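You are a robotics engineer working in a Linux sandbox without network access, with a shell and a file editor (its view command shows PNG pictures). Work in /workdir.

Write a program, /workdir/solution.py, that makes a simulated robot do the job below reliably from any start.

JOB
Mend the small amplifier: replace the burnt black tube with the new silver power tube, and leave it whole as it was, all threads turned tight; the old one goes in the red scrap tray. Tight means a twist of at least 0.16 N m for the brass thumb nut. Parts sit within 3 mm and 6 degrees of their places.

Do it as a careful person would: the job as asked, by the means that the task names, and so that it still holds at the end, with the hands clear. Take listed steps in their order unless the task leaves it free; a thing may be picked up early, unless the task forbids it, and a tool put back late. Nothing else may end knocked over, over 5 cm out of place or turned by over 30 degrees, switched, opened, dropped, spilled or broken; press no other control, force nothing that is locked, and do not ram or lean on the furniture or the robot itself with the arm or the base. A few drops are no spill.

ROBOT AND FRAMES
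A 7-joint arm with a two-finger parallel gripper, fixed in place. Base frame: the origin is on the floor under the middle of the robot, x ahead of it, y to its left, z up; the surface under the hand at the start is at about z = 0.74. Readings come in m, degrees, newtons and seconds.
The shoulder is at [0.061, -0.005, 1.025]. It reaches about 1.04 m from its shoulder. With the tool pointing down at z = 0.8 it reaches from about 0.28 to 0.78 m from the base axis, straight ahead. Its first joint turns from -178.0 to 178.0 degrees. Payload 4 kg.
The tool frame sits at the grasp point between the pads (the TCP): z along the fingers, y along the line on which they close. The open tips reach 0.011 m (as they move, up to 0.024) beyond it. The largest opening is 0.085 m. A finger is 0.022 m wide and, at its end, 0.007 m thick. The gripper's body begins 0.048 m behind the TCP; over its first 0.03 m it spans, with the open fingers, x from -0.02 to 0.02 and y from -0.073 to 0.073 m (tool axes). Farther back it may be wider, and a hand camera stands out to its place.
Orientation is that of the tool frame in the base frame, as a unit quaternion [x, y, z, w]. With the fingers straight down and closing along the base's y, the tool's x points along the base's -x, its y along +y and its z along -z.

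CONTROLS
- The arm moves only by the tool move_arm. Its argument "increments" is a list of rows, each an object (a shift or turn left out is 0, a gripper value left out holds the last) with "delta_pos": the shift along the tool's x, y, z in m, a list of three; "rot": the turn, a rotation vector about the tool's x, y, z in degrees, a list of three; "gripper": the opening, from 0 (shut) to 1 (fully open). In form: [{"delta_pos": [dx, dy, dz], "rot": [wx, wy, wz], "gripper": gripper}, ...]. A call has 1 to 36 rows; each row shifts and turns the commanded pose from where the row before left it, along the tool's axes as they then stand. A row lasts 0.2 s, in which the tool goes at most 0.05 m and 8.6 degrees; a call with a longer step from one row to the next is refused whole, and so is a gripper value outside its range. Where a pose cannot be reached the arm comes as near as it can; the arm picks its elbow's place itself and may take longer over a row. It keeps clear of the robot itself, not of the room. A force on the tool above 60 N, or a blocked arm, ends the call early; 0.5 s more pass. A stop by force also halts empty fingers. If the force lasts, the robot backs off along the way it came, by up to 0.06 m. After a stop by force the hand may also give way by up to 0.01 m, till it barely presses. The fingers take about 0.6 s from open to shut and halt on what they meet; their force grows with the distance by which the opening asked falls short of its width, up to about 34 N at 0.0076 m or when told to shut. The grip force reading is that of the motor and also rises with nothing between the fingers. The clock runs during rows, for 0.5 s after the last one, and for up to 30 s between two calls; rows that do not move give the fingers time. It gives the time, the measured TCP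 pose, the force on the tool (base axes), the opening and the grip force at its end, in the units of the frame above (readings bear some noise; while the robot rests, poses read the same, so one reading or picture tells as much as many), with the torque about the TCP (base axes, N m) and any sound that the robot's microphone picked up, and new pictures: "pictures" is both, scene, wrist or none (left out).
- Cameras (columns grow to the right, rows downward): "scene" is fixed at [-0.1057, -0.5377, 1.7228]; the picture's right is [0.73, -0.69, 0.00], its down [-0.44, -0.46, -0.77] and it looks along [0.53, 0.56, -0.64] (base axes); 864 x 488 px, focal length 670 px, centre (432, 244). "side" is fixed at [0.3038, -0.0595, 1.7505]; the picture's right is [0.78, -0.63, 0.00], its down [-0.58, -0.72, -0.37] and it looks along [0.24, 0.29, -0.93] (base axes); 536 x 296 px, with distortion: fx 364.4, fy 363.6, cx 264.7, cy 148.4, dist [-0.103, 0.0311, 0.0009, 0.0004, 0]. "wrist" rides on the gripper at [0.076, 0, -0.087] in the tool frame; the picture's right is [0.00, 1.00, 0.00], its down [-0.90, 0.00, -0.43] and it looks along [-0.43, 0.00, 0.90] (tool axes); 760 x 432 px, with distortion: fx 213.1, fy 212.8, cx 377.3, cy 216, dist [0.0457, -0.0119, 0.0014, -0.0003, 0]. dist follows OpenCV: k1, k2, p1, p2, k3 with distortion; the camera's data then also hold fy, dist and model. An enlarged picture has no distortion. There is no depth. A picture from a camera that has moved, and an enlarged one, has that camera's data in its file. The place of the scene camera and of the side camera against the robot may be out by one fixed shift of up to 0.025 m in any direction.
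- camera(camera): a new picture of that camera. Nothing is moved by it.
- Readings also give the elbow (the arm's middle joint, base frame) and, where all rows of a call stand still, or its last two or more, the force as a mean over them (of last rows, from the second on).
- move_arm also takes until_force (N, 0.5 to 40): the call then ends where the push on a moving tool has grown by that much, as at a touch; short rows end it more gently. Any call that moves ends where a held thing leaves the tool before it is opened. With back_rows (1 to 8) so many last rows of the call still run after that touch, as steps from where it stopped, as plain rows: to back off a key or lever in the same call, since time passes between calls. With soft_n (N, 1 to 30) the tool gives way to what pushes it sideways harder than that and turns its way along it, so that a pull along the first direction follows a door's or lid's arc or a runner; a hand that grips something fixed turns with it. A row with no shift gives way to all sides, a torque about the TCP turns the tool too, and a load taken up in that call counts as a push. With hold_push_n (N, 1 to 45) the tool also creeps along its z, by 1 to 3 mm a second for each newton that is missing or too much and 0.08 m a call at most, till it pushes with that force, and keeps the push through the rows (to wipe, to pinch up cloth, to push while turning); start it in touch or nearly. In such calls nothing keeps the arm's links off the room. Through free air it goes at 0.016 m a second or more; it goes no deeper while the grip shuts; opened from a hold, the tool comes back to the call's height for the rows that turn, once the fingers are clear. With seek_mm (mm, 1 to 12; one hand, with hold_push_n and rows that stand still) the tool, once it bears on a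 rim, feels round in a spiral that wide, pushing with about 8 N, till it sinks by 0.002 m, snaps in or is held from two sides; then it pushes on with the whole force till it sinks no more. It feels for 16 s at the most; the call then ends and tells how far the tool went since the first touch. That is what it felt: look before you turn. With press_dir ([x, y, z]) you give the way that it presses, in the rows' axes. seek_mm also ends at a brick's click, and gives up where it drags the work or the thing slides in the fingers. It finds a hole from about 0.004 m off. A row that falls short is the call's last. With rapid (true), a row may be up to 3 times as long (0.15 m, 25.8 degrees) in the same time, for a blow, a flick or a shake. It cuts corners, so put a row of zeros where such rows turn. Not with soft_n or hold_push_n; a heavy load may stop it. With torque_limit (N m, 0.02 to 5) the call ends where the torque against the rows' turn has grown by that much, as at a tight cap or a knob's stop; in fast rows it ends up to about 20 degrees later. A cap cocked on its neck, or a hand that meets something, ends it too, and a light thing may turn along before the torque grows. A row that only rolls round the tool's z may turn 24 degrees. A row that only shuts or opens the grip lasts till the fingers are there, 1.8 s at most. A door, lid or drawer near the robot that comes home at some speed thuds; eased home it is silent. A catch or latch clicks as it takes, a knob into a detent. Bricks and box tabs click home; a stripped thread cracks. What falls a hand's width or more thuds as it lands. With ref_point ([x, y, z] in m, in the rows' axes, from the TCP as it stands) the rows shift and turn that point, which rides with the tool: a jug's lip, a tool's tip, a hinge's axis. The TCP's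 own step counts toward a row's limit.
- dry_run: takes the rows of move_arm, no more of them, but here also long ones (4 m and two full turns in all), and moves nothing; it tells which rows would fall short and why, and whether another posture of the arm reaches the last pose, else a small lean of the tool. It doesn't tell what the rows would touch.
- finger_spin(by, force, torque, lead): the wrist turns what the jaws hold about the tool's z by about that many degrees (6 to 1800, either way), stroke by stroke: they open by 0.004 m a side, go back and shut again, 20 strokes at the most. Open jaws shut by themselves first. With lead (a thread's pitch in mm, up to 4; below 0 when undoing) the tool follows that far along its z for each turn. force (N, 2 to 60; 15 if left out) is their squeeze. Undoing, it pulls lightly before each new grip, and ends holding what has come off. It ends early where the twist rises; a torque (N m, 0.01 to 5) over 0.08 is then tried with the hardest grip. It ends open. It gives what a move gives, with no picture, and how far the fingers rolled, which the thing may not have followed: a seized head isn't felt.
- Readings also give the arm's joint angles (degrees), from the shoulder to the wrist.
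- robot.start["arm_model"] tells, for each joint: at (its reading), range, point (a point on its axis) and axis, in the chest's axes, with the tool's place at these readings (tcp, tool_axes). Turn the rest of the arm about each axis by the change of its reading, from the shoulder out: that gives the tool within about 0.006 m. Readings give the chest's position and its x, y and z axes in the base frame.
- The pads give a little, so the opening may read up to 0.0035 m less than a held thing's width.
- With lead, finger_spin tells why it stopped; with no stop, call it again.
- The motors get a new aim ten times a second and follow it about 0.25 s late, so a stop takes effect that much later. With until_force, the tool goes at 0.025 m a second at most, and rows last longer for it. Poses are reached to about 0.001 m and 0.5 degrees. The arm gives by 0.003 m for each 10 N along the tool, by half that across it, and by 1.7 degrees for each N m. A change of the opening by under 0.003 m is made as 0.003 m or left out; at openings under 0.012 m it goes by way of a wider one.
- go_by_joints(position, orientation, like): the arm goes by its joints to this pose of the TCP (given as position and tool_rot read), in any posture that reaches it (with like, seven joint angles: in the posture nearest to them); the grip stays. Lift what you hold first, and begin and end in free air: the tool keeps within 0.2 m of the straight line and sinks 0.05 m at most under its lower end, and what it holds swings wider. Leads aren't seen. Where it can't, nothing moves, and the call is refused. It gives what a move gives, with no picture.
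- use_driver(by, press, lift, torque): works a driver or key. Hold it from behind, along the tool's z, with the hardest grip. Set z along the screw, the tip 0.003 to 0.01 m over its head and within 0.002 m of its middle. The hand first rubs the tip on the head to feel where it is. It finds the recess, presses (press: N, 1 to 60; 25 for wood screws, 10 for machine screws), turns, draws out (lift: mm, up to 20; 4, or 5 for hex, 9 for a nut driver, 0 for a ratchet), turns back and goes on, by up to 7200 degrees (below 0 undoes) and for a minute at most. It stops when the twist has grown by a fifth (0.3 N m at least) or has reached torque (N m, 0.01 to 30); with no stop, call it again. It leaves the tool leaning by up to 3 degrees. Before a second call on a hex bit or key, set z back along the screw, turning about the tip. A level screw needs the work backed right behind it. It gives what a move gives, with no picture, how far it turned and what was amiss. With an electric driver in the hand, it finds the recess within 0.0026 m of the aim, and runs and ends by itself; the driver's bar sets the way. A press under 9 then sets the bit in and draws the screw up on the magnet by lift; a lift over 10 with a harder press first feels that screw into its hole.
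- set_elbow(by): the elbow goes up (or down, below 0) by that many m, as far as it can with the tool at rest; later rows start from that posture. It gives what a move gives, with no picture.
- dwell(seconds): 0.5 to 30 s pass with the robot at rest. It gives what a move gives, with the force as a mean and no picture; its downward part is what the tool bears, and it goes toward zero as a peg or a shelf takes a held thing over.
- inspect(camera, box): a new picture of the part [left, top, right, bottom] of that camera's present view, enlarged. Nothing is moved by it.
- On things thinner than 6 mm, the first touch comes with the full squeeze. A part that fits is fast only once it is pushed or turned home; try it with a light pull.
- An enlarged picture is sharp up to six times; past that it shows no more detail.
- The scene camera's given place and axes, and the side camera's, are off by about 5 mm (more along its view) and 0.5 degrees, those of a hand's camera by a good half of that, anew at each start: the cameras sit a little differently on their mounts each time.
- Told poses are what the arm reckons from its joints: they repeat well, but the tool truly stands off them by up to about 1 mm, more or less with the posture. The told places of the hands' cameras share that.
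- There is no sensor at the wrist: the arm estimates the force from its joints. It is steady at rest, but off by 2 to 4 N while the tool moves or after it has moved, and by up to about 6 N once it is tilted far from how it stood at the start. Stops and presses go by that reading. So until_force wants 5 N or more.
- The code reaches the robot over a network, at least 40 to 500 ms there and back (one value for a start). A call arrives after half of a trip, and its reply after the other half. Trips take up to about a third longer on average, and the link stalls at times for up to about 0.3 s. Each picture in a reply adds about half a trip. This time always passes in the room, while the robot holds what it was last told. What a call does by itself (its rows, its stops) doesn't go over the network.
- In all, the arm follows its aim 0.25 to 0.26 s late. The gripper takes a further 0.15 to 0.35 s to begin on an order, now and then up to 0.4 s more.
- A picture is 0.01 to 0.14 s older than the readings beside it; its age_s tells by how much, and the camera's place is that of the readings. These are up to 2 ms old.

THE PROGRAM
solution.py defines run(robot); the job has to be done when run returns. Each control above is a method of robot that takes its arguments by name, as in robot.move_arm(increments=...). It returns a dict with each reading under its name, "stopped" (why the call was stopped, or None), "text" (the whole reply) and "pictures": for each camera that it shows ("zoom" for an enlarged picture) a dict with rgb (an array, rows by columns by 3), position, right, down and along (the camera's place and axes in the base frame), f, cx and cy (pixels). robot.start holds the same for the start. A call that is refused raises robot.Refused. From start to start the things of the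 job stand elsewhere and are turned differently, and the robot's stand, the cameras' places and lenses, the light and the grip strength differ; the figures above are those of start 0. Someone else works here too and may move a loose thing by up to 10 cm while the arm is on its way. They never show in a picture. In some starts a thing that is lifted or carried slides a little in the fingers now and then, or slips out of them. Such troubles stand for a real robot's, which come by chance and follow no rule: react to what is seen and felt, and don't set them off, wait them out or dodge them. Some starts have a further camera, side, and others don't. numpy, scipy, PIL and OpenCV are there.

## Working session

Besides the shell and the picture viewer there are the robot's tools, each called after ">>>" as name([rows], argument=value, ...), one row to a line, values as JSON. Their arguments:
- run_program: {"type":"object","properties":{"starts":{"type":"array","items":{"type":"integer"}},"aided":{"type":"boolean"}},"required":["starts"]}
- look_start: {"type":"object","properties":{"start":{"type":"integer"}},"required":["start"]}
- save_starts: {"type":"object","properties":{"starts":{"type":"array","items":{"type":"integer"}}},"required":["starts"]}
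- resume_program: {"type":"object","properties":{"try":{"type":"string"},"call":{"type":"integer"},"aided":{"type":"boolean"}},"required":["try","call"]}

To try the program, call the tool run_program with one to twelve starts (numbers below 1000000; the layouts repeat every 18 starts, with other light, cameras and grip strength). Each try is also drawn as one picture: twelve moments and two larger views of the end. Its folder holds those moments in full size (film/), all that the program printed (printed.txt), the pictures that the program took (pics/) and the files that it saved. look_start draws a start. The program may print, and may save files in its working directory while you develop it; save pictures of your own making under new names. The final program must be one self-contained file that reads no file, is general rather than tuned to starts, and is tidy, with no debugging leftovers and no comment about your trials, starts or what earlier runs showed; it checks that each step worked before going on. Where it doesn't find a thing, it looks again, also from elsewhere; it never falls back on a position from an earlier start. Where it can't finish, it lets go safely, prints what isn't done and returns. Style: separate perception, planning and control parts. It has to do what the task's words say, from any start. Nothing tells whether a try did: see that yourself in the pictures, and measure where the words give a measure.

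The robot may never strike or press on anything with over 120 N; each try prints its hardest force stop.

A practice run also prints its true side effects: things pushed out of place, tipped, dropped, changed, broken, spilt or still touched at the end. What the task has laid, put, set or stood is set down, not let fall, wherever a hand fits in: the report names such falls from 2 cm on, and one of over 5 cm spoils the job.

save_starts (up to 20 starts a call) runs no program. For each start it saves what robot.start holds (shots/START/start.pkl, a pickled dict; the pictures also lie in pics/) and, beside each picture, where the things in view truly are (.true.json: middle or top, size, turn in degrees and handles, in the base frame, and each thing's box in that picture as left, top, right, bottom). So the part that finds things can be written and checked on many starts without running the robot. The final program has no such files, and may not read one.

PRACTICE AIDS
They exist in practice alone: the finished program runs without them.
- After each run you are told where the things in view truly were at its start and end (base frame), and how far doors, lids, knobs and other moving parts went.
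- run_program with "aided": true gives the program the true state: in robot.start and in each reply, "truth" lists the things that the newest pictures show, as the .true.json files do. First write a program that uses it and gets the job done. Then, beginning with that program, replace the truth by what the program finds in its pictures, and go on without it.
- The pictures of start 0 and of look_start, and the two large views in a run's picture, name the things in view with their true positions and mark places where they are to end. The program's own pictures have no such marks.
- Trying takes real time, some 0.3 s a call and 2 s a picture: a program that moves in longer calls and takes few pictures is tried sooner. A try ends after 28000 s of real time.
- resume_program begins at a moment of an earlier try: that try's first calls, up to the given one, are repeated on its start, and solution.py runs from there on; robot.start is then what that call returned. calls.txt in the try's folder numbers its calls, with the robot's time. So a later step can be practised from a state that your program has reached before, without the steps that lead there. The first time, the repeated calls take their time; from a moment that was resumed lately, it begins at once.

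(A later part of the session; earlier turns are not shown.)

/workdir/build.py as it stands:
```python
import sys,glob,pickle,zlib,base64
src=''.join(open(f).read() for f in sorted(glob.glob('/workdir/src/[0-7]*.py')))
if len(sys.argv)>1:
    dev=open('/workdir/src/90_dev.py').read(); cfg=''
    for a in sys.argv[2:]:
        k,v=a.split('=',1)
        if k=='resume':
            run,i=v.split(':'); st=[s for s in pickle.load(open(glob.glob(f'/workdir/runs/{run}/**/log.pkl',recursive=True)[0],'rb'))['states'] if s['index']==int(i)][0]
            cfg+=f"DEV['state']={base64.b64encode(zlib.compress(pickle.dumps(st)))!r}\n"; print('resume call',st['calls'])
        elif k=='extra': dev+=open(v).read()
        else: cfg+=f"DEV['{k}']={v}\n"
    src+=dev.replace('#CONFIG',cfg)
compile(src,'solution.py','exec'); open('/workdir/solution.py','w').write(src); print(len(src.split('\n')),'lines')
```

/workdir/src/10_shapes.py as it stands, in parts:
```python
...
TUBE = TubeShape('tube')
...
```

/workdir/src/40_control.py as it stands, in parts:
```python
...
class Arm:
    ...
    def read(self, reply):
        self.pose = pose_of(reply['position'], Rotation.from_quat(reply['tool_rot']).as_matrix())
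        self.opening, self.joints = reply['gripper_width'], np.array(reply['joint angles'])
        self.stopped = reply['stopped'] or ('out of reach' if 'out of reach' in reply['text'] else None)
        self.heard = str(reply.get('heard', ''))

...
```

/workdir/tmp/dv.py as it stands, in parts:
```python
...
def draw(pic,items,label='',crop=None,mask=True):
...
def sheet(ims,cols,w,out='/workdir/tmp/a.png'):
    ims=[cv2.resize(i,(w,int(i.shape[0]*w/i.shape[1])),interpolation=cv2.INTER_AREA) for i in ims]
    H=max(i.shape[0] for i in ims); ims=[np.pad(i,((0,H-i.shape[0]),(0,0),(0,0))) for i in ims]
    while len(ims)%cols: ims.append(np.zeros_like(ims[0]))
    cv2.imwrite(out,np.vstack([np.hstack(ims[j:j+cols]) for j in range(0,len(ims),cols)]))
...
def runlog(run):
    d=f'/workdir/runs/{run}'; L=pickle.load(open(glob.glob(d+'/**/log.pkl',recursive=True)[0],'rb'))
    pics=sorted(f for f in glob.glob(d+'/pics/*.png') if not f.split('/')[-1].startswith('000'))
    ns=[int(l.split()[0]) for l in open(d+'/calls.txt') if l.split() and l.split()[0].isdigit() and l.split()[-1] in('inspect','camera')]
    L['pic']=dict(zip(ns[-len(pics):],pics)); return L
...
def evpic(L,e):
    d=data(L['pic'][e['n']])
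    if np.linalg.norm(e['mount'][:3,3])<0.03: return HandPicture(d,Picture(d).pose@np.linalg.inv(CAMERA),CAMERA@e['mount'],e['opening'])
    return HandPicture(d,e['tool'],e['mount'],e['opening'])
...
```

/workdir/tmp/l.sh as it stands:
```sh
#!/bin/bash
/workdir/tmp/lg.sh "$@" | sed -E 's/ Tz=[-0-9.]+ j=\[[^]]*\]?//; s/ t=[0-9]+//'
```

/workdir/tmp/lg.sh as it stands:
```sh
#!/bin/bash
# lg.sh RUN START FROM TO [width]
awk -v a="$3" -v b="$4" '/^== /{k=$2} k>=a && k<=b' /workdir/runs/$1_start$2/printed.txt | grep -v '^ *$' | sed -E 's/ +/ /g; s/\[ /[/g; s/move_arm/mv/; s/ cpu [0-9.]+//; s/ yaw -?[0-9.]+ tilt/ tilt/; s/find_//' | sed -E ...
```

```bash
cd /workdir; python3 build.py dev extra=exp/drop.py "drops=(4,8,10,13)" "way=(0.02,0.11)" seed=1
```

```text
1944 lines
```

>>> run_program(starts=[41,49,50,51,52,53,54,55,56,57], aided=true)

```text
start 41: the program ran to its end; ended at 664 s after 265 calls; force stops 0; side effects: none; picture: runs/023_start41/film.png
truly, at the start (base frame, m): tube cage middle [0.43, 0.324, 0.843], turned -45.0 degrees; silver power tube middle [0.393, 0.205, 0.763], turned 48.0 degrees; brass thumb nut middle [0.389, 0.365, 0.895], turned -45.0 degrees; brass thumb nut middle [0.471, 0.283, 0.895], turned -45.0 degrees; scrap top [0.588, 0.189, 0.751], turned -169.0 degrees; fretboard oil bottle middle [0.2, 0.518, 0.78], turned -45.0 degrees; fret wax bottle middle [0.147, 0.465, 0.766], turned -45.0 degrees; string cleaner bottle middle [0.249, 0.568, 0.782], turned -45.0 degrees; guitar polish bottle middle [0.302, 0.621, 0.79], turned -45.0 degrees; amplifier chassis middle [0.446, 0.34, 0.823], turned -45.0 degrees; black foam pad middle [0.072, 0.739, 0.851]; blue job board middle [0.43, 0.31, 0.75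], turned -45.0 degrees
truly, at the end (base frame, m): tube keeper bar middle [0.328, 0.329, 0.763], turned -55.0 degrees; tube cage middle [0.217, 0.353, 0.793], turned -45.0 degrees; silver power tube middle [0.412, 0.342, 0.84], turned -45.0 degrees; silver power tube middle [0.389, 0.209, 0.763], turned 133.0 degrees; brass thumb nut middle [0.196, 0.374, 0.845], turned -31.0 degrees; brass thumb nut middle [0.236, 0.334, 0.845], turned -22.0 degrees; burnt black tube middle [0.448, 0.305, 0.84], turned -45.0 degrees; scrap top [0.588, 0.189, 0.751], turned -169.0 degrees; amplifier chassis middle [0.446, 0.339, 0.823], turned -45.0 degrees; blue job board middle [0.43, 0.31, 0.75], turned -45.0 degrees; fret wax bottle middle [0.147, 0.465, 0.766], turned -45.0 degrees; fretboard oil bottle middle [0.2, 0.518, 0.78], turned -45.0 degrees; string cleaner bottle middle [0.249, 0.568, 0.782], turned -45.0 degrees; red scrap tray middle [0.588, 0.189, 0.762], turned -169.0 degrees; guitar polish bottle middle [0.302, 0.621, 0.79], turned -45.0 degrees; amplifier leaflet middle [0.627, 0.508, 0.873], turned -45.0 degrees
                                                                                                                                                                                                                                                                                                                                                                                                                                                                                                                                                                                                                                                                                                                                                                                                                                                                                                                                                                                                                                                                                                                                                                                                                                                                                                         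                                                                                                                                                                                                                                                                                                                                                                                                                                                                                                                                                                                                                                                                                                                                                                                                                                                                                                                                                                                                                   
SUMMARY ['8:dropped', '8:the hand has no room around the keeper bar', '8:the keeper bar was not found', '8:the keeper bar was not found', '8:the keeper bar was not found', '8:the keeper bar was not found', 'GAVE UP'] ['DROP8:76mm@181'] t 664.1 calls 265 burnt -1

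start 49: the program ran to its end; ended at 902 s after 338 calls; force stops 0; side effects: am tube1 broken; picture: runs/023_start49/film.png
truly, at the start (base frame, m): tube cage middle [0.465, -0.501, 0.843], turned -135.0 degrees; silver power tube middle [0.3, -0.529, 0.763], turned -60.0 degrees; brass thumb nut middle [0.506, -0.46, 0.895], turned -135.0 degrees; brass thumb nut middle [0.424, -0.542, 0.895], turned -135.0 degrees; scrap top [0.262, -0.666, 0.751], turned 133.0 degrees
truly, at the end (base frame, m): tube keeper bar middle [0.593, -0.36, 0.751], turned 135.0 degrees; tube cage middle [0.494, -0.288, 0.793], turned -135.0 degrees; silver power tube middle [0.484, -0.482, 0.84], turned -135.0 degrees; silver power tube middle [0.547, -12.848, -59.977], turned -23.0 degrees; brass thumb nut middle [0.514, -0.267, 0.845], turned -120.0 degrees; brass thumb nut middle [0.473, -0.307, 0.845], turned -110.0 degrees; burnt black tube middle [0.261, -0.664, 0.766], turned 49.0 degrees; scrap top [0.262, -0.666, 0.751], turned 133.0 degrees; amplifier chassis middle [0.481, -0.517, 0.823], turned -135.0 degrees; blue job board middle [0.451, -0.501, 0.75], turned -135.0 degrees; fret wax bottle middle [0.607, -0.218, 0.766], turned -135.0 degrees; fretboard oil bottle middle [0.66, -0.271, 0.78], turned -135.0 degrees; string cleaner bottle middle [0.709, -0.32, 0.782], turned -135.0 degrees; red scrap tray middle [0.262, -0.666, 0.762], turned 133.0 degrees; guitar polish bottle middle [0.762, -0.373, 0.79], turned -135.0 degrees; amplifier leaflet middle [0.649, -0.698, 0.873], turned -135.0 degrees
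                                                                                                                                                                                                                                                                                                                                                                                                                                                                                                                                                                                                                                                                                                                                                                                                                                                                                                                                                                                                                                                                                                                                                                                                                                                                                                                                                                                                                                                                                                                                                                                                                                                                                                                                                                                                                                                                                                                                                                                                                                                                                                                                                                                              
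SUMMARY ['8:dropped', '8:the fingers did not close on the keeper bar', '10:dropped', '10:the silver tube was not found', '10:the silver tube was not found', '10:the silver tube was not found', '10:the silver tube was not found', '10:the silver tube was not found', 'GAVE UP'] ['DROP8:62mm@181', 'moved keeper bar@197', 'pop@223', 'crash@268', 'DROP10:35mm@271'] t 901.8 calls 338 burnt -1

start 50: the program ran to its end; ended at 1032 s after 477 calls; force stops 0; side effects: none; picture: runs/023_start50/film.png
truly, at the start (base frame, m): tube cage middle [0.501, -0.465, 0.843], turned -135.0 degrees; silver power tube middle [0.265, -0.477, 0.762], turned -4.0 degrees; brass thumb nut middle [0.542, -0.424, 0.895], turned -135.0 degrees; brass thumb nut middle [0.46, -0.506, 0.895], turned -135.0 degrees; scrap top [0.336, -0.63, 0.751], turned -125.0 degrees
truly, at the end (base frame, m): tube cage middle [0.501, -0.465, 0.843], turned -135.0 degrees; silver power tube middle [0.482, -0.483, 0.84], turned 85.0 degrees; brass thumb nut middle [0.542, -0.423, 0.895], turned -121.0 degrees; brass thumb nut middle [0.46, -0.505, 0.895], turned -126.0 degrees; burnt black tube middle [0.339, -0.63, 0.766], turned -30.0 degrees; scrap top [0.336, -0.63, 0.751], turned -125.0 degrees; amplifier chassis middle [0.517, -0.48, 0.823], turned -135.0 degrees; blue job board middle [0.487, -0.465, 0.75], turned -135.0 degrees; red scrap tray middle [0.336, -0.63, 0.762], turned -125.0 degrees; fretboard oil bottle middle [0.695, -0.235, 0.78], turned -135.0 degrees; fret wax bottle middle [0.642, -0.182, 0.766], turned -135.0 degrees; amplifier leaflet middle [0.684, -0.663, 0.873], turned -135.0 degrees; string cleaner bottle middle [0.745, -0.285, 0.782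], turned -135.0 degrees
                                                                                                                                                                                                                                                                                                                                                                                                                                                                                                                                                                                                                                                                                                                                                                                                                                                                                                                                                                                                                                                                                                                                                                                                                                                                                                                                                                                                                                                                                                                                                                                                                                                                                                                                                                                                                                                                                                                                                                                                                                                                                                                                                                                                                                                                                                                                                                                                                                
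SUMMARY ['8:dropped', '10:dropped', 'FINISHED'] ['DROP8:44mm@198', 'pop@225', 'DROP10:110mm@254', 'slide silver tube@271', 'snap@278'] t 1031.5 calls 477 burnt -1

start 51: the program ran to its end; ended at 1839 s after 614 calls; force stops 0; side effects: none; picture: runs/023_start51/film.png
truly, at the start (base frame, m): tube cage middle [0.683, 0.025, 0.843], turned -90.0 degrees; silver power tube middle [0.661, -0.19, 0.763], turned -49.0 degrees; brass thumb nut middle [0.683, 0.083, 0.895], turned -90.0 degrees; brass thumb nut middle [0.683, -0.033, 0.895], turned -90.0 degrees; scrap top [0.743, -0.185, 0.751], turned -90.0 degrees
truly, at the end (base frame, m): tube cage middle [0.683, 0.025, 0.843], turned -90.0 degrees; silver power tube middle [0.683, -0.001, 0.84], turned 4.0 degrees; brass thumb nut middle [0.683, 0.083, 0.895], turned -76.0 degrees; brass thumb nut middle [0.683, -0.033, 0.895], turned -81.0 degrees; burnt black tube middle [0.74, -0.183, 0.766], turned 174.0 degrees; scrap top [0.744, -0.185, 0.751], turned -90.0 degrees; amplifier chassis middle [0.706, 0.025, 0.823], turned -90.0 degrees; blue job board middle [0.674, 0.015, 0.75], turned -90.0 degrees; red scrap tray middle [0.744, -0.185, 0.762], turned -90.0 degrees; fretboard oil bottle middle [0.658, 0.325, 0.78], turned -90.0 degrees; fret wax bottle middle [0.583, 0.325, 0.766], turned -90.0 degrees; amplifier leaflet middle [0.953, 0.015, 0.873], turned -90.0 degrees; string cleaner bottle middle [0.728, 0.325, 0.782], turned -90.0 degrees
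                                                                                                                                                                                                                                                                                                                                                                                                                                                                                                                                                                                                                                                                                                                                                                                                                                                                                                                                                                                                                                                                                                                                                                                                                                                                                                                                                                                                                                                                                                                                                                                                                                                                                                                                                                                                                                                                                                                                                                                                                                                                                                                                                                                                                              
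SUMMARY ['8:dropped', '8:the fingers did not close on the keeper bar', '10:the silver tube does not stay in one place', '10:the silver tube does not stay in one place', '10:dropped', '10:the silver tube does not stay in one place', 'FINISHED'] ['DROP8:60mm@181', 'moved keeper bar@197', 'pop@223', 'DROP10:29mm@323', 'snap@421'] t 1838.8 calls 614 burnt -1

start 52: the program ran to its end; ended at 521 s after 238 calls; force stops 0; side effects: none; picture: runs/023_start52/film.png
truly, at the start (base frame, m): tube cage middle [0.633, -0.025, 0.843], turned -90.0 degrees; silver power tube middle [0.472, -0.224, 0.763], turned 117.0 degrees; brass thumb nut middle [0.633, 0.033, 0.895], turned -90.0 degrees; brass thumb nut middle [0.633, -0.083, 0.895], turned -90.0 degrees; scrap top [0.633, -0.258, 0.751], turned -34.0 degrees
truly, at the end (base frame, m): tube keeper bar middle [0.55, 0.06, 0.751], turned -104.0 degrees; tube cage middle [0.504, 0.144, 0.793], turned -90.0 degrees; silver power tube middle [0.633, 0.0, 0.84], turned -90.0 degrees; silver power tube middle [0.744, -0.222, 0.763], turned -49.0 degrees; brass thumb nut middle [0.504, 0.173, 0.845], turned -75.0 degrees; brass thumb nut middle [0.504, 0.117, 0.845], turned -69.0 degrees; burnt black tube middle [0.633, -0.052, 0.84], turned -90.0 degrees; scrap top [0.633, -0.258, 0.751], turned -34.0 degrees; blue job board middle [0.623, -0.035, 0.75], turned -90.0 degrees; amplifier chassis middle [0.655, -0.026, 0.823], turned -90.0 degrees; fret wax bottle middle [0.533, 0.275, 0.766], turned -90.0 degrees; fretboard oil bottle middle [0.608, 0.275, 0.78], turned -90.0 degrees; string cleaner bottle middle [0.678, 0.275, 0.782], turned -90.0 degrees; guitar polish bottle middle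 [0.753, 0.275, 0.79], turned -90.0 degrees; red scrap tray middle [0.633, -0.258, 0.762], turned -34.0 degrees; amplifier leaflet middle [0.903, -0.035, 0.873], turned -90.0 degrees
                                                                                                                                                                                                                                                                                                                                                                                                                                                                                                                                                                                                                                                                                                                                                                                                                                                                                                                                                                                                                                                                                                                                                                                                                                                                                                                                                                                                                                                                                                                                                                                                                                                                                                                                                                                                                                                                                                                                                                                                                                                                                                                                                                                                                                                      
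SUMMARY ['8:dropped', '8:the fingers did not close on the keeper bar', '8:the fingers did not close on the keeper bar', '8:the hand has no room around the keeper bar', '8:the hand has no room around the keeper bar', '8:the hand has no room around the keeper bar', 'GAVE UP'] ['thud@194', 'DROP8:80mm@198'] t 521.4 calls 238 burnt -1

start 53: the program ran to its end; ended at 687 s after 265 calls; force stops 0; side effects: am keeper is still touched; picture: runs/023_start53/film.png
truly, at the start (base frame, m): tube cage middle [0.633, 0.075, 0.843], turned -90.0 degrees; silver power tube middle [0.532, 0.059, 0.763], turned -46.0 degrees; brass thumb nut middle [0.633, 0.133, 0.895], turned -90.0 degrees; brass thumb nut middle [0.633, 0.017, 0.895], turned -90.0 degrees; scrap top [0.625, -0.141, 0.751], turned 91.0 degrees
truly, at the end (base frame, m): tube keeper bar middle [0.437, 0.126, 1.006], turned 180.0 degrees; tube cage middle [0.504, 0.246, 0.793], turned -90.0 degrees; silver power tube middle [0.633, 0.101, 0.84], turned -90.0 degrees; silver power tube middle [0.523, 0.049, 0.763], turned -128.0 degrees; brass thumb nut middle [0.504, 0.275, 0.845], turned -77.0 degrees; brass thumb nut middle [0.5, 0.219, 0.845], turned -75.0 degrees; burnt black tube middle [0.633, 0.049, 0.84], turned -90.0 degrees; scrap top [0.625, -0.141, 0.751], turned 91.0 degrees; amplifier chassis middle [0.656, 0.075, 0.823], turned -90.0 degrees; blue job board middle [0.623, 0.065, 0.75], turned -90.0 degrees; fret wax bottle middle [0.533, 0.375, 0.766], turned -90.0 degrees; fretboard oil bottle middle [0.608, 0.375, 0.78], turned -90.0 degrees; string cleaner bottle middle [0.678, 0.375, 0.782], turned -90.0 degrees; red scrap tray middle [0.625, -0.141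, 0.762], turned 91.0 degrees; guitar polish bottle middle [0.753, 0.375, 0.79], turned -90.0 degrees; amplifier leaflet middle [0.903, 0.065, 0.873], turned -90.0 degrees
                                                                                                                                                                                                                                                                                                                                                                                                                                                                                                                                                                                                                                                                                                                                                                                                                                                                                                                                                                                                                                                                                                                                                                                                                                                                                                                                                                                                                                                                                                                                                                                                                                                                                                                                                                                                                                                                                                                                                                                                                                                                                              
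SUMMARY ['6:the load slipped out of the fingers', '8:dropped', '8:the fingers did not close on the keeper bar', '8:the fingers did not close on the keeper bar', '8:the keeper bar does not lie where it was set down', '8:the keeper bar was not found', '8:the keeper bar was not found', 'GAVE UP'] ['DROP8:69mm@190', 'moved keeper bar@241', 'moved keeper bar@243', 'moved keeper bar@245', 'moved keeper bar@247', 'moved keeper bar@249', 'moved keeper bar@251'] t 687.2 calls 265 burnt -1

start 54: the program ran to its end; ended at 1133 s after 508 calls; force stops 0; side effects: none; picture: runs/023_start54/film.png
truly, at the start (base frame, m): tube cage middle [0.583, 0.225, 0.843], turned -90.0 degrees; silver power tube middle [0.455, -0.024, 0.763], turned 160.0 degrees; brass thumb nut middle [0.583, 0.283, 0.895], turned -90.0 degrees; brass thumb nut middle [0.583, 0.167, 0.895], turned -90.0 degrees; scrap top [0.443, 0.16, 0.751], turned 134.0 degrees; red scrap tray middle [0.443, 0.16, 0.762], turned 134.0 degrees
truly, at the end (base frame, m): tube cage middle [0.583, 0.226, 0.843], turned -90.0 degrees; silver power tube middle [0.583, 0.199, 0.84], turned -42.0 degrees; brass thumb nut middle [0.583, 0.283, 0.895], turned -97.0 degrees; brass thumb nut middle [0.582, 0.167, 0.895], turned -81.0 degrees; burnt black tube middle [0.442, 0.163, 0.767], turned 66.0 degrees; scrap top [0.443, 0.16, 0.751], turned 134.0 degrees; amplifier chassis middle [0.605, 0.225, 0.823], turned -90.0 degrees; red scrap tray middle [0.443, 0.16, 0.762], turned 134.0 degrees; blue job board middle [0.573, 0.215, 0.75], turned -90.0 degrees; fretboard oil bottle middle [0.558, 0.525, 0.78], turned -90.0 degrees; fret wax bottle middle [0.483, 0.525, 0.766], turned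 -90.0 degrees; amplifier leaflet middle [0.853, 0.215, 0.873], turned -90.0 degrees; string cleaner bottle middle [0.628, 0.525, 0.782], turned -90.0 degrees
                                                                                                                                                                                                                                                                                                                                                                                                                                                                                                                                                                                                                                                                                                                                                                                                                                                                                                                                                                                                                                                                                                                                                                                                                                                                                                                                                                                                                                                                                                                                                                                                                                                                                                                                                                                                                                                                                                                                                                                                                                                                                                                                                                                                                                                                                                                                 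                                                             
SUMMARY ['8:dropped', '10:dropped', 'FINISHED'] ['DROP8:49mm@198', 'pop@225', 'DROP10:31mm@253', 'moved power tube@260', 'snap@299', 'slide cage@344', 'slide cage@347'] t 1132.8 calls 508 burnt -1

start 55: the program ran to its end; ended at 1061 s after 477 calls; force stops 0; side effects: none; picture: runs/023_start55/film.png
truly, at the start (base frame, m): tube cage middle [0.571, 0.395, 0.843], turned -45.0 degrees; silver power tube middle [0.692, 0.183, 0.763], turned -141.0 degrees; brass thumb nut middle [0.53, 0.436, 0.895], turned -45.0 degrees; brass thumb nut middle [0.612, 0.354, 0.895], turned -45.0 degrees; scrap top [0.762, 0.289, 0.751], turned -45.0 degrees
truly, at the end (base frame, m): tube cage middle [0.571, 0.395, 0.843], turned -45.0 degrees; silver power tube middle [0.589, 0.376, 0.84], turned -42.0 degrees; brass thumb nut middle [0.53, 0.436, 0.895], turned -39.0 degrees; brass thumb nut middle [0.611, 0.354, 0.895], turned -34.0 degrees; burnt black tube middle [0.76, 0.291, 0.766], turned 51.0 degrees; scrap top [0.762, 0.289, 0.751], turned -45.0 degrees; amplifier chassis middle [0.586, 0.411, 0.823], turned -45.0 degrees; blue job board middle [0.571, 0.381, 0.75], turned -45.0 degrees; red scrap tray middle [0.762, 0.289, 0.762], turned -45.0 degrees; fretboard oil bottle middle [0.341, 0.589, 0.78], turned -45.0 degrees; fret wax bottle middle [0.288, 0.536, 0.766], turned -45.0 degrees; amplifier leaflet middle [0.769, 0.579, 0.873], turned -45.0 degrees; string cleaner bottle middle [0.391, 0.639, 0.782], turned -45.0 degrees
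                                                                                                                                                                                                                                                                                                                                                                                                                                                                                                                                                                                                                                                                                                                                                                                                                                                                                                                                                                                                                                                                                                                                                                                                                                                                                                                                                                                                                                                                                                                                                                                                                                                                                                                                                                                                                                                                                                                                                                                                                                                                                                                                                                                                                                                                                                                                                                                                                                                         
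SUMMARY ['8:dropped', '10:dropped', 'FINISHED'] ['DROP8:84mm@181', 'pop@210', 'DROP10:108mm@239', 'snap@279'] t 1061.0 calls 477 burnt -1

start 56: the program ran to its end; ended at 1234 s after 706 calls; force stops 0; side effects: none; picture: runs/023_start56/film.png
truly, at the start (base frame, m): tube cage middle [0.633, 0.025, 0.843], turned -90.0 degrees; silver power tube middle [0.506, -0.151, 0.762], turned 155.0 degrees; brass thumb nut middle [0.633, 0.083, 0.895], turned -90.0 degrees; brass thumb nut middle [0.633, -0.033, 0.895], turned -90.0 degrees; scrap top [0.62, -0.2, 0.752], turned 109.0 degrees
truly, at the end (base frame, m): tube cage middle [0.634, 0.025, 0.843], turned -90.0 degrees; silver power tube middle [0.633, -0.001, 0.84], turned -135.0 degrees; brass thumb nut middle [0.633, 0.083, 0.895], turned -75.0 degrees; brass thumb nut middle [0.633, -0.033, 0.895], turned 68.0 degrees; burnt black tube middle [0.551, -0.06, 0.763], turned 156.0 degrees; scrap top [0.537, 0.042, 0.765], turned -89.0 degrees; red scrap tray middle [0.533, 0.042, 0.776], turned -89.0 degrees; amplifier chassis middle [0.656, 0.025, 0.823], turned -90.0 degrees; blue job board middle [0.623, 0.015, 0.75], turned -90.0 degrees; fretboard oil bottle middle [0.608, 0.325, 0.78], turned -90.0 degrees; fret wax bottle middle [0.533, 0.325, 0.766], turned -90.0 degrees; amplifier leaflet middle [0.906, 0.022, 0.873], turned -90.0 degrees; string cleaner bottle middle [0.678, 0.325, 0.782], turned -90.0 degrees
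                                                                                                                                                                                                                                                                                                                                                                                                                                                                                                                                                                                                                                                                                                                                                                                                                                                                                                                                                                                                                                                                                                                                                                                                                                                                                                                                                                                                                                                                                                                                                                                                                                                                                                                                                                                                                                                                                                                                                                                                                                                                                         
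SUMMARY ['8:dropped', '10:dropped', '10:the load slipped out of the fingers', '10:the silver tube met something over its socket', '13:dropped', '13:the right nut did not go into its place', 'FINISHED'] ['DROP8:23mm@179', 'pop@204', 'DROP10:58mm@235', 'moved black tube@241', 'moved scrap tray@254', 'moved black tube@256', 'moved scrap tray@267', 'moved scrap tray@272', 'moved scrap tray@278', 'snap@296', 'thud@297', 'moved scrap tray@299', 'DROP13:26mm@381'] t 1233.6 calls 706 burnt -1

start 57: the program ran to its end; ended at 502 s after 231 calls; force stops 0; side effects: none; picture: runs/023_start57/film.png
truly, at the start (base frame, m): tube cage middle [0.465, 0.359, 0.843], turned -45.0 degrees; silver power tube middle [0.435, 0.152, 0.761], turned -36.0 degrees; brass thumb nut middle [0.424, 0.4, 0.895], turned -45.0 degrees; brass thumb nut middle [0.506, 0.318, 0.895], turned -45.0 degrees; scrap top [0.656, 0.253, 0.751], turned -45.0 degrees; amplifier chassis middle [0.481, 0.375, 0.823], turned -45.0 degrees
truly, at the end (base frame, m): tube keeper bar middle [0.355, 0.369, 0.751], turned -59.0 degrees; tube cage middle [0.253, 0.389, 0.793], turned -45.0 degrees; silver power tube middle [0.447, 0.378, 0.84], turned -45.0 degrees; silver power tube middle [0.473, 0.202, 0.762], turned -158.0 degrees; brass thumb nut middle [0.233, 0.41, 0.845], turned -28.0 degrees; brass thumb nut middle [0.27, 0.37, 0.845], turned -21.0 degrees; burnt black tube middle [0.483, 0.341, 0.84], turned -45.0 degrees; scrap top [0.656, 0.253, 0.751], turned -45.0 degrees; blue job board middle [0.465, 0.345, 0.75], turned -45.0 degrees; amplifier chassis middle [0.481, 0.375, 0.823], turned -45.0 degrees; fret wax bottle middle [0.182, 0.501, 0.766],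 turned -45.0 degrees; fretboard oil bottle middle [0.235, 0.554, 0.78], turned -45.0 degrees; string cleaner bottle middle [0.285, 0.603, 0.782], turned -45.0 degrees; guitar polish bottle middle [0.338, 0.656, 0.79], turned -45.0 degrees; red scrap tray middle [0.656, 0.253, 0.762], turned -45.0 degrees; amplifier leaflet middle [0.663, 0.543, 0.873], turned -45.0 degrees
                                                                                                                                                                                                                                                                                                                                                                                                                                                                                                                                                                                                                                                                                                                                                                                                                                                                                                                                                                                                                                                                                                                                                                                                                                                                                                                                                                                                                                                                                                                                                                                                                                                                                                                                                                                                                                                                                                                                                                                                                                                                                                       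                                                                                                                  
SUMMARY ['8:dropped', '8:the fingers did not close on the keeper bar', '8:the hand has no room around the keeper bar', '8:the hand has no room around the keeper bar', '8:the hand has no room around the keeper bar', '8:the hand has no room around the keeper bar', 'GAVE UP'] ['slide cage@178', 'DROP8:68mm@201', 'moved keeper bar@217'] t 501.7 calls 231 burnt -1
```

```bash
cd /workdir; bash tmp/l.sh 023 51 10 11 175 | head -32
```

```text
== 10 fit the silver tube (after call 236)
 [237] mv 22 p=[-21. -214.3 67.2] h=-48.9 l=1.5 w=45.2 F=[0. 0.8 0.5] 
 <238> near tube s=0.75 [-46.2 -195.6 16.1] yaw -47.9 el -1.5 moved [1. -6.5 0. 0. 0. 0.8] TRUE d=[-0.7 1.7 -0.9] tilt 92
 <238> near tube s=0.75 [-46.2 -195.6 16.1] yaw -47.9 el -1.5 moved [-0. 0. 0. 0. -0. 0.] TRUE d=[-0.7 1.7 -0.9] tilt 92
 [239] mv 4 p=[-24.3 -219.9 67.5] h=-47.5 l=1.3 w=45.2 F=[0.1 0.8 -0.4] 
 <240> near tube s=0.71 [-45.9 -195.9 16.1] yaw -47.9 el -1.5 moved [0.4 0. 0. 0. 0. -0. ] TRUE d=[-0.4 1.3 -0.9] tilt 92
 <240> near tube s=0.71 [-45.9 -195.9 16.1] yaw -47.9 el -1.5 moved [-0. -0. 0. 0. -0. -0.] TRUE d=[-0.4 1.3 -0.9] tilt 92
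 [241] mv 35 p=[0.4 -105.2 185.3] h=90.0 l=-0.1 w=85.1 F=[0.2 0.6 0.7] 
 <242> near tube s=0.14 [1.3 -26. 59.7] yaw 0.0 el 88.9 moved [-4.3 -1.3 -0. 0. 0. -1.1] TRUE d=[2. -52. -4.] tilt 0
 <242> perched tube s=0.14 [1.3 -26. 59.7] yaw 0.0 el 88.9 moved [-4.3 -1.3 -0. 0. 0. -1.1] TRUE d=[2. -52. -4.] tilt 0
 [243] mv 16 p=[-39.9 -9.7 311.5] h=-180.0 l=-0.2 w=85.1 F=[1.2 -0.1 0.1] 
 <244> around tube s=0.68 [-49.6 -201. 16. ] yaw -40.4 el 0.0 TRUE d=[-1.4 -1. -0.2] tilt 92
 <244> near tube s=1.04 [-45.6 -194.8 16. ] yaw -47.8 el 0.0 moved [-1. 7.2 0. 0. 0. -7.4] TRUE d=[-0.1 2.4 -0.2] tilt 92
 <244> near tube s=1.00 [-46.4 -194. 16.1] yaw -48.5 el -1.5 moved [-1.1 -0. 0. -0. -0. -0.7] TRUE d=[-1.2 3. -0.8] tilt 92
 [245] mv 23 p=[-24.6 -217.9 66.2] h=-48.4 l=1.2 w=45.2 F=[-0.7 1.3 0.2] 
 <246> near tube s=0.74 [-46.3 -195.5 16.1] yaw -47.8 el -1.5 moved [1.2 -0.9 -0. 0. -0. 0.7] TRUE d=[-0.8 1.8 -0.9] tilt 92
 <246> near tube s=0.74 [-46.3 -195.5 16.1] yaw -47.8 el -1.5 moved [-0. 0. 0. -0. 0. -0.] TRUE d=[-0.8 1.8 -0.9] tilt 92
 [247] mv 35 p=[0.7 -105.8 185.4] h=89.5 l=0.0 w=85.1 F=[-0.1 0.3 -1.8] 
 <248> near tube s=0.15 [1.7 -26. 59.9] yaw 0.0 el 89.3 moved [-4.1 -1.7 0. 0. 0. -0.7] TRUE d=[2.2 -52. -3.8] tilt 0
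 <248> perched tube s=0.15 [1.7 -26. 59.9] yaw 0.0 el 89.3 moved [-4.1 -1.7 0. 0. 0. -0.7] TRUE d=[2.2 -52. -3.8] tilt 0
 [249] mv 16 p=[-40.1 -10.2 310. ] h=179.9 l=0.3 w=85.1 F=[0.9 0.7 -0.1] 
 <250> around tube s=1.03 [-46.1 -194.8 16. ] yaw -47.4 el 0.0 TRUE d=[-0.5 2.6 -0.2] tilt 92
 <250> near tube s=1.03 [-45.5 -195.3 16. ] yaw -47.6 el 0.0 moved [0.7 0.1 0. 0. 0. -0.2] TRUE d=[0. 2. -0.2] tilt 92
 <250> near tube s=1.00 [-46.3 -194.5 16.1] yaw -48.0 el -1.5 moved [-1.1 -0.1 0. -0. 0. -0.4] TRUE d=[-0.9 2.6 -0.8] tilt 92
 [251] mv 23 p=[-25.1 -218.5 67.3] h=-47.7 l=1.5 w=45.2 F=[0.3 0.9 -0.2] 
 <252> near tube s=0.67 [-45.8 -195.9 16.1] yaw -48.0 el -1.5 moved [1.3 -0.6 0. 0. 0. 0. ] TRUE d=[-0.4 1.3 -0.9] tilt 92
 <252> near tube s=0.67 [-45.8 -195.9 16.1] yaw -48.0 el -1.5 moved [-0. -0. 0. -0. -0. 0.] TRUE d=[-0.4 1.3 -0.9] tilt 92
 [253] mv 35 p=[0.9 -104.9 184.8] h=90.0 l=-0.1 w=85.1 F=[-0.1 -0.2 0.1] 
 <254> near tube s=0.15 [1.2 -26. 60. ] yaw 0.0 el 88.6 moved [-4. -1.2 0. -0. 0. -1.4] TRUE d=[2.2 -52. -3.7] tilt 0
 <254> perched tube s=0.15 [1.2 -26. 60. ] yaw 0.0 el 88.6 moved [-4. -1.2 0. -0. 0. -1.4] TRUE d=[2.2 -52. -3.7] tilt 0
 [255] mv 16 p=[-40.9 -10.2 309.6] h=-179.8 l=0.2 w=85.1 F=[0.5 0.1 1.1] 
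 <256> around tube s=1.06 [-45.5 -194.9 16. ] yaw -47.8 el 0.0 TRUE d=[-0.1 2.3 -0.2] tilt 92
```

```bash
cd /workdir; bash tmp/l.sh 023 56 10 11 175 | grep -v "near tube.*moved \[-\?0\.\? \|dwell" | head -75
```

```text
== 10 fit the silver tube (after call 217)
 [218] mv 19 p=[-118.2 -148. 66.7] h=71.9 l=1.5 w=36.7 F=[-1.9 1.2 2.3] 
 <219> near tube s=1.16 [-137. -204.8 16.1] yaw 71.1 el -1.5 moved [-1.7 0.1 0. -0. -0. -0.8] TRUE d=[0.2 -1.7 0.3] tilt 92
 <219> near tube s=1.17 [-136.7 -204. 16.1] yaw 71.1 el -1.5 moved [0.9 -0. 0. 0. 0. -0. ] TRUE d=[0.5 -0.8 0.2] tilt 92
 [220] mv 32 p=[-139.2 -211.7 71. ] h=-109.1 l=28.6 w=36.7 F=[-0.6 -0.6 2.5] 
 [221] set_elbow 0 {'by': 0.3} p=[-139.2 -210.7 71.2] h=-109.1 l=28.5 w=36.7 F=[-0.1 -1.3 1.5] 
 <222> near tube s=1.09 [-137.2 -205.6 16.1] yaw 71.2 el -1.5 moved [-1.8 -0. -0. -0. 0. 0.1] TRUE d=[-0. -2.5 0.2] tilt 92
 <222> near tube s=1.16 [-136.9 -204.6 16.1] yaw 71.2 el -1.5 moved [1.1 0. 0. -0. -0. 0. ] TRUE d=[0.3 -1.5 0.2] tilt 92
 [223] mv 1 p=[-138.8 -211.6 65.5] h=-108.7 l=28.5 w=36.7 F=[0.2 0.4 2.9] 
 [224] mv 1 p=[-139.9 -212. 62.6] h=-108.5 l=28.5 w=36.7 F=[0.1 0.3 3.4] 
 [225] mv 7 {9} p=[-139.3 -212. 30.6] h=-108.5 l=28.5 w=36.7 F=[0.8 -1.1 2. ] 
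 [226] mv 1 p=[-139.3 -212. 31. ] h=-108.7 l=28.5 w=36.7 F=[0.7 -1.2 2. ] 
 [227] mv 1 p=[-139.3 -211.9 31.1] h=-108.7 l=28.1 w=30.8 F=[0.3 -1.4 2.6] 
 [228] mv 3 {18} p=[-139.6 -211.7 40.2] h=-108.6 l=28.0 w=30.8 F=[0.1 -1.5 1.7] 
 <229> in_fingers tube s=1.19 [-137. -204.7 25.2] yaw 71.8 el -2.0 moved [-0.1 -0.1 -0. 0. -0. 0.4] TRUE d=[-0.1 -1.4 0. ] tilt 92
 [230] mv 3 p=[-139.4 -211.5 90.7] h=-108.7 l=28.4 w=30.8 F=[0.2 -1.4 3.1] 
 [231] mv 1 p=[-139.5 -211.7 90.5] h=-108.7 l=28.4 w=38.6 F=[0.2 -1.4 3.5] 
 [233] mv 1 p=[-139.5 -211.7 90.5] h=-108.7 l=28.4 w=38.6 F=[0.2 -1.3 3.5] 
 [234] mv 1 p=[-139.3 -211.6 121. ] h=-108.8 l=28.4 w=38.6 F=[0.3 0.1 4.4] 
 [235] mv 1 p=[-139.3 -211.9 120.5] h=-108.8 l=28.4 w=0.0 F=[0.1 -0.5 3.3] 
 !!DROP 10 0.05792321129158237
fit the silver tube: dropped
 [237] mv 29 p=[-0.3 -104.9 185.6] h=90.0 l=0.0 w=84.6 F=[0.3 1.7 1.1] 
 <238> near tube s=0.25 [0.8 -26. 60.2] yaw 0.0 el 89.2 moved [-3.8 -0.8 0. 0. -0. -0.8] TRUE d=[1.3 -51.4 -3.4] tilt 0
 <238> perched tube s=0.36 [2.5 -18.6 69.1] yaw 98.8 el 81.9 moved [5.1 -2.5 -7.4 0.1 8. 1.2] TRUE d=[1.9 -39.9 5.2] tilt 0
 [239] set_elbow 0 {'by': 0.3} p=[-0.3 -105.3 185.7] h=90.0 l=0.0 w=84.6 F=[-0.2 0.1 0.5] 
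 [240] mv 16 p=[-40. -9.8 311. ] h=179.9 l=-0.0 w=84.6 F=[0. -0.9 0.9] 
 !!MOVED burnt black tube [3.2 -216.6 20.1] was [array([-11.8, -221.6, 20.1])]
 <241> around tube s=1.17 [-141.6 -220.3 16. ] yaw 72.3 el 0.0 TRUE d=[0.1 -0. -0.1] tilt 92
 <241> near tube s=1.18 [-141.9 -220.6 16.1] yaw 72.3 el -1.5 moved [-0.4 0.1 0. -0. 0. 0.1] TRUE d=[-0.2 -0.3 -0.8] tilt 92
 [242] mv 21 p=[-140.2 -212.3 67.1] h=72.2 l=1.4 w=46.0 F=[0.2 -0.7 -0.3] 
 <243> near tube s=1.11 [-142.6 -221.2 16.1] yaw 71.6 el -1.5 moved [-0.7 0.5 0. -0. 0. -0.8] TRUE d=[-0.5 -1. -0.7] tilt 92
 [244] mv 1 p=[-139.3 -213.2 62.5] h=71.7 l=1.8 w=46.0 F=[-0.3 -0.5 0.8] 
 [245] mv 1 p=[-139.6 -213.2 59.6] h=71.6 l=1.8 w=46.0 F=[-0.2 -0.5 1.4] 
 [246] mv 7 {9} p=[-139.7 -212.9 27.2] h=71.6 l=1.5 w=46.0 F=[0.4 -0.8 1.2] 
 [247] mv 1 p=[-139.5 -212.8 27.7] h=71.8 l=1.5 w=46.0 F=[0.4 -0.8 1.2] 
 [248] mv 1 p=[-139.7 -213.7 27.8] h=71.7 l=1.3 w=30.8 F=[-1.4 -1.4 1.1] 
 [249] mv 3 {18} p=[-139.9 -213.1 37.7] h=71.7 l=1.3 w=30.8 F=[-0.6 -0.5 0.5] 
 <250> in_fingers tube s=0.97 [-142.4 -220.9 26. ] yaw 72.4 el -1.3 moved [0.6 -0.1 0. -0. -0. 0.7] TRUE d=[-0.7 -1.6 0.3] tilt 92
 [251] mv 26 p=[106.5 -176.7 55.3] h=-135.8 l=0.4 w=0.0 F=[-0.1 -0.2 3.8] STOP26
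 TEXT stopped in row 26: the held thing left the tool; the commanded pose is now the measured one
fit the silver tube: the load slipped out of the fingers
 [253] mv 23 p=[0.2 -105.2 185.1] h=90.0 l=-0.1 w=85.0 F=[-1. 1.3 2.3] 
 !!MOVED red scrap tray [118.1 -256. 15.1] was [array([-12.8, -224.6, 16.1])]
 <254> near tube s=0.25 [2.4 -26. 66.7] yaw 180.0 el 89.3 moved [2.7 -2.4 0. 0. -0. 0.7] TRUE d=[2.1 -51.4 3.2] tilt 0
 <254> perched tube s=0.36 [2.6 -19.1 69.3] yaw 95.7 el 81.2 moved [5.3 -2.6 -6.9 0.2 8.8 0.9] TRUE d=[2.2 -40. 5.3] tilt 0
 [255] mv 16 p=[-39.7 -9.2 309.6] h=179.8 l=-0.1 w=85.0 F=[-0.2 2.7 1.9] 
 !!MOVED burnt black tube [133. -267. 19.1] was [array([-11.8, -221.6, 20.1]), array([3.2, -216.6, 20.1])]
 <256> around tube s=1.18 [104.2 -170.3 16. ] yaw -116.6 el 0.0 TRUE d=[1.7 2.3 0.9] tilt 92
 <256> near tube s=1.15 [104.4 -169.4 16.1] yaw -115.8 el -1.5 moved [-0.9 -0.2 0. 0. 0. 0.9] TRUE d=[2.3 3. 0.2] tilt 92
 [257] mv 21 p=[84.9 -211. 68.1] h=-115.5 l=36.5 w=45.2 F=[0.8 2.8 2.8] 
 <258> near tube s=1.09 [103.1 -171.9 16. ] yaw -116.2 el -1.5 moved [2.8 -0.2 0. 0. 0. -0.4] TRUE d=[0.8 0.6 0.2] tilt 92
 [259] mv 1 p=[82.4 -212.7 60.8] h=-116.3 l=36.4 w=45.2 F=[-0.4 0.7 1.2] 
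 [260] mv 1 p=[82.5 -212.8 60. ] h=-116.4 l=36.3 w=45.2 F=[-0.7 1.5 1.8] 
 [261] mv 7 {9} p=[83.1 -211.8 28.1] h=-116.3 l=36.5 w=45.2 F=[0.6 1.6 3.9] 
 [262] mv 1 p=[83. -212.3 28.1] h=-116.3 l=36.4 w=45.2 F=[0.6 1.2 3.1] 
 [263] mv 1 p=[83.8 -213.2 29.6] h=-116.4 l=36.6 w=32.0 F=[0.4 0.4 7. ] 
 [264] mv 3 {18} p=[82.6 -212.3 37.7] h=-116.3 l=36.4 w=32.0 F=[0.3 -0.6 -0.4] 
 <265> in_fingers tube s=0.80 [105.6 -166.6 12. ] yaw -116.3 el -1.5 moved [-5.7 0.3 -13.9 0. -0. 0. ] TRUE d=[3.3 2.9 -11.9] tilt 92
 [266] mv 36 p=[0.4 -53.2 223.4] h=89.9 l=-55.0 w=32.0 F=[-0.1 1.5 2.3] 
 !!MOVED red scrap tray [-50.3 -38.5 237.1] was [array([-12.8, -224.6, 16.1]), array([121.1, -246. , 23.1])]
 <267> in_fingers tube s=0.55 [0.5 -26.3 172.8] yaw 174.3 el 89.1 moved [-0. -0.3 0. 0. 0. 0.7] TRUE d=[-1.7 11.4 -3.7] tilt 1
 [268] mv 1 p=[0.3 -53.2 225.1] h=89.9 l=-55.2 w=32.0 F=[-0.1 0.9 3.2] 
 [269] mv 17 {8} p=[1.5 -53.1 175.7] h=89.9 l=-55.2 w=32.0 F=[-0.3 0.6 2.7] STOP13
fit the silver tube: the silver tube met something over its socket
 [271] mv 34 p=[74.4 -185. 63.4] h=-135.6 l=35.1 w=32.0 F=[-0.2 2.1 1.2] 
 !!MOVED red scrap tray [99.2 -229.9 49.1] was [array([-12.8, -224.6, 16.1]), array([121.1, -246. , 23.1]), array([-50.3, -38.5, 237.1])]
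 <272> in_fingers tube s=0.73 [110.1 -149.3 36.5] yaw -134.2 el -0.2 moved [0.1 -0.5 0. -0. -0. 0.7] TRUE d=[4.2 0.4 -11.7] tilt 91
 [273] mv 1 p=[73.3 -184.7 60.3] h=-136.1 l=35.0 w=32.0 F=[0.5 0.9 1.7] 
 [274] mv 2 {8} p=[73.8 -185. 51.7] h=-136.6 l=34.8 w=32.0 F=[-1.5 -0.5 2.6] 
 [275] mv 7 {5.5} p=[73.2 -184.8 39.6] h=-136.6 l=34.8 w=32.0 F=[0.6 0. 2.3] 
 [276] mv 1 p=[73.2 -184.8 39.8] h=-136.6 l=34.8 w=43.7 F=[0.4 0.2 3.1] 
 [277] mv 2 p=[73.2 -185. 78.6] h=-136.5 l=34.8 w=43.7 F=[0.8 0.4 2.3] 
 !!MOVED red scrap tray [98.2 -229.9 15.1] was [array([-12.8, -224.6, 16.1]), array([121.1, -246. , 23.1]), array([-50.3, -38.5, 237.1]), array([99.2, -229.9, 49.1])]
 <278> near tube s=1.13 [102.1 -144.1 16. ] yaw -132.0 el 0.0 moved [1.4 -9.7 0. 0. 0. 3. ] TRUE d=[0. -0.1 0.9] tilt 92
```

```bash
cd /workdir; cat > tmp/t16.py <<'E'
exec(open('/workdir/tmp/dv.py').read())
ims=[]
L=runlog('023_start56')
for n in (241,243,250,256,258,265):
    e=[e for e in L['events'] if e['n']==n][-1]; ims.append(draw(evpic(L,e),[(TUBE,e['pose'])],str(n)))
    print(n,[(t['name'],(np.linalg.inv(e['amp'])@np.r_[t['centre'],1])[:3]*1000,t['yaw']) for t in e['truth'] if 'tray' in t['name'] and 'centre' in t])
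L=runlog('023_start51')
for n in (238,252,250):
    e=[e for e in L['events'] if e['n']==n][-1]; ims.append(draw(evpic(L,e),[(TUBE,e['pose'])],str(n)))
sheet(ims,3,520)
E
python3 tmp/t16.py; sed -n 248,254p runs/023_start56/calls.txt; grep -n -A6 "\[251\]" runs/023_start56/printed.txt | cut -c1-250
```

```text
241 [('red scrap tray', array([ -12.83, -224.59,   16.09]), 109.0)]
243 [('red scrap tray', array([ -12.83, -224.59,   16.09]), 109.0)]
250 [('red scrap tray', array([ -12.83, -224.59,   16.09]), 109.0)]
256 [('red scrap tray', array([ 118.07, -255.99,   15.09]), 47.0)]
258 [('red scrap tray', array([ 118.07, -255.99,   15.09]), 47.0)]
265 [('red scrap tray', array([ 121.1 , -246.  ,   23.09]), 63.0)]
248 504.7 s move_arm
249 505.9 s move_arm
250 506.1 s inspect
251 522.6 s move_arm
252 524.1 s dwell
253 530.3 s move_arm
254 530.3 s inspect
299:  [251] move_arm 26  t=523 p=[ 106.5 -176.7   55.3] h=-135.8 l=0.4 w=0.0 F=[-0.1 -0.2  3.8] Tz=0.38 j=[-14  67  -7  35   6  76  54] STOP stopped in row 26: the held thing left the tool; the commanded pose is now the measured one 
300-      TEXT stopped in row 26: the held thing left the tool; the commanded pose is now the measured one
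301-fit the silver tube: the load slipped out of the fingers
302-  [252] dwell 0  t=524 p=[ 106.5 -176.6   55.2] h=-135.8 l=0.4 w=0.0 F=[-0.3 -0.4  3. ] Tz=0.38 j=[-14  67  -7  35   6  76  54]  
303-  [253] move_arm 23  t=530 p=[   0.2 -105.2  185.1] h=90.0 l=-0.1 w=85.0 F=[-1.   1.3  2.3] Tz=0.12 j=[  2  42  20  67 -14  72 -72]  
304-    !!MOVED red scrap tray [ 118.1 -256.    15.1] was [array([ -12.8, -224.6,   16.1])]
305-    <254> find_near tube s=0.25 [  2.4 -26.   66.7] yaw 180.0 el 89.3 moved [ 2.7 -2.4  0.   0.  -0.   0.7] TRUE d=[  2.1 -51.4   3.2] yaw -90.0 tilt 0 cpu 0.3
```

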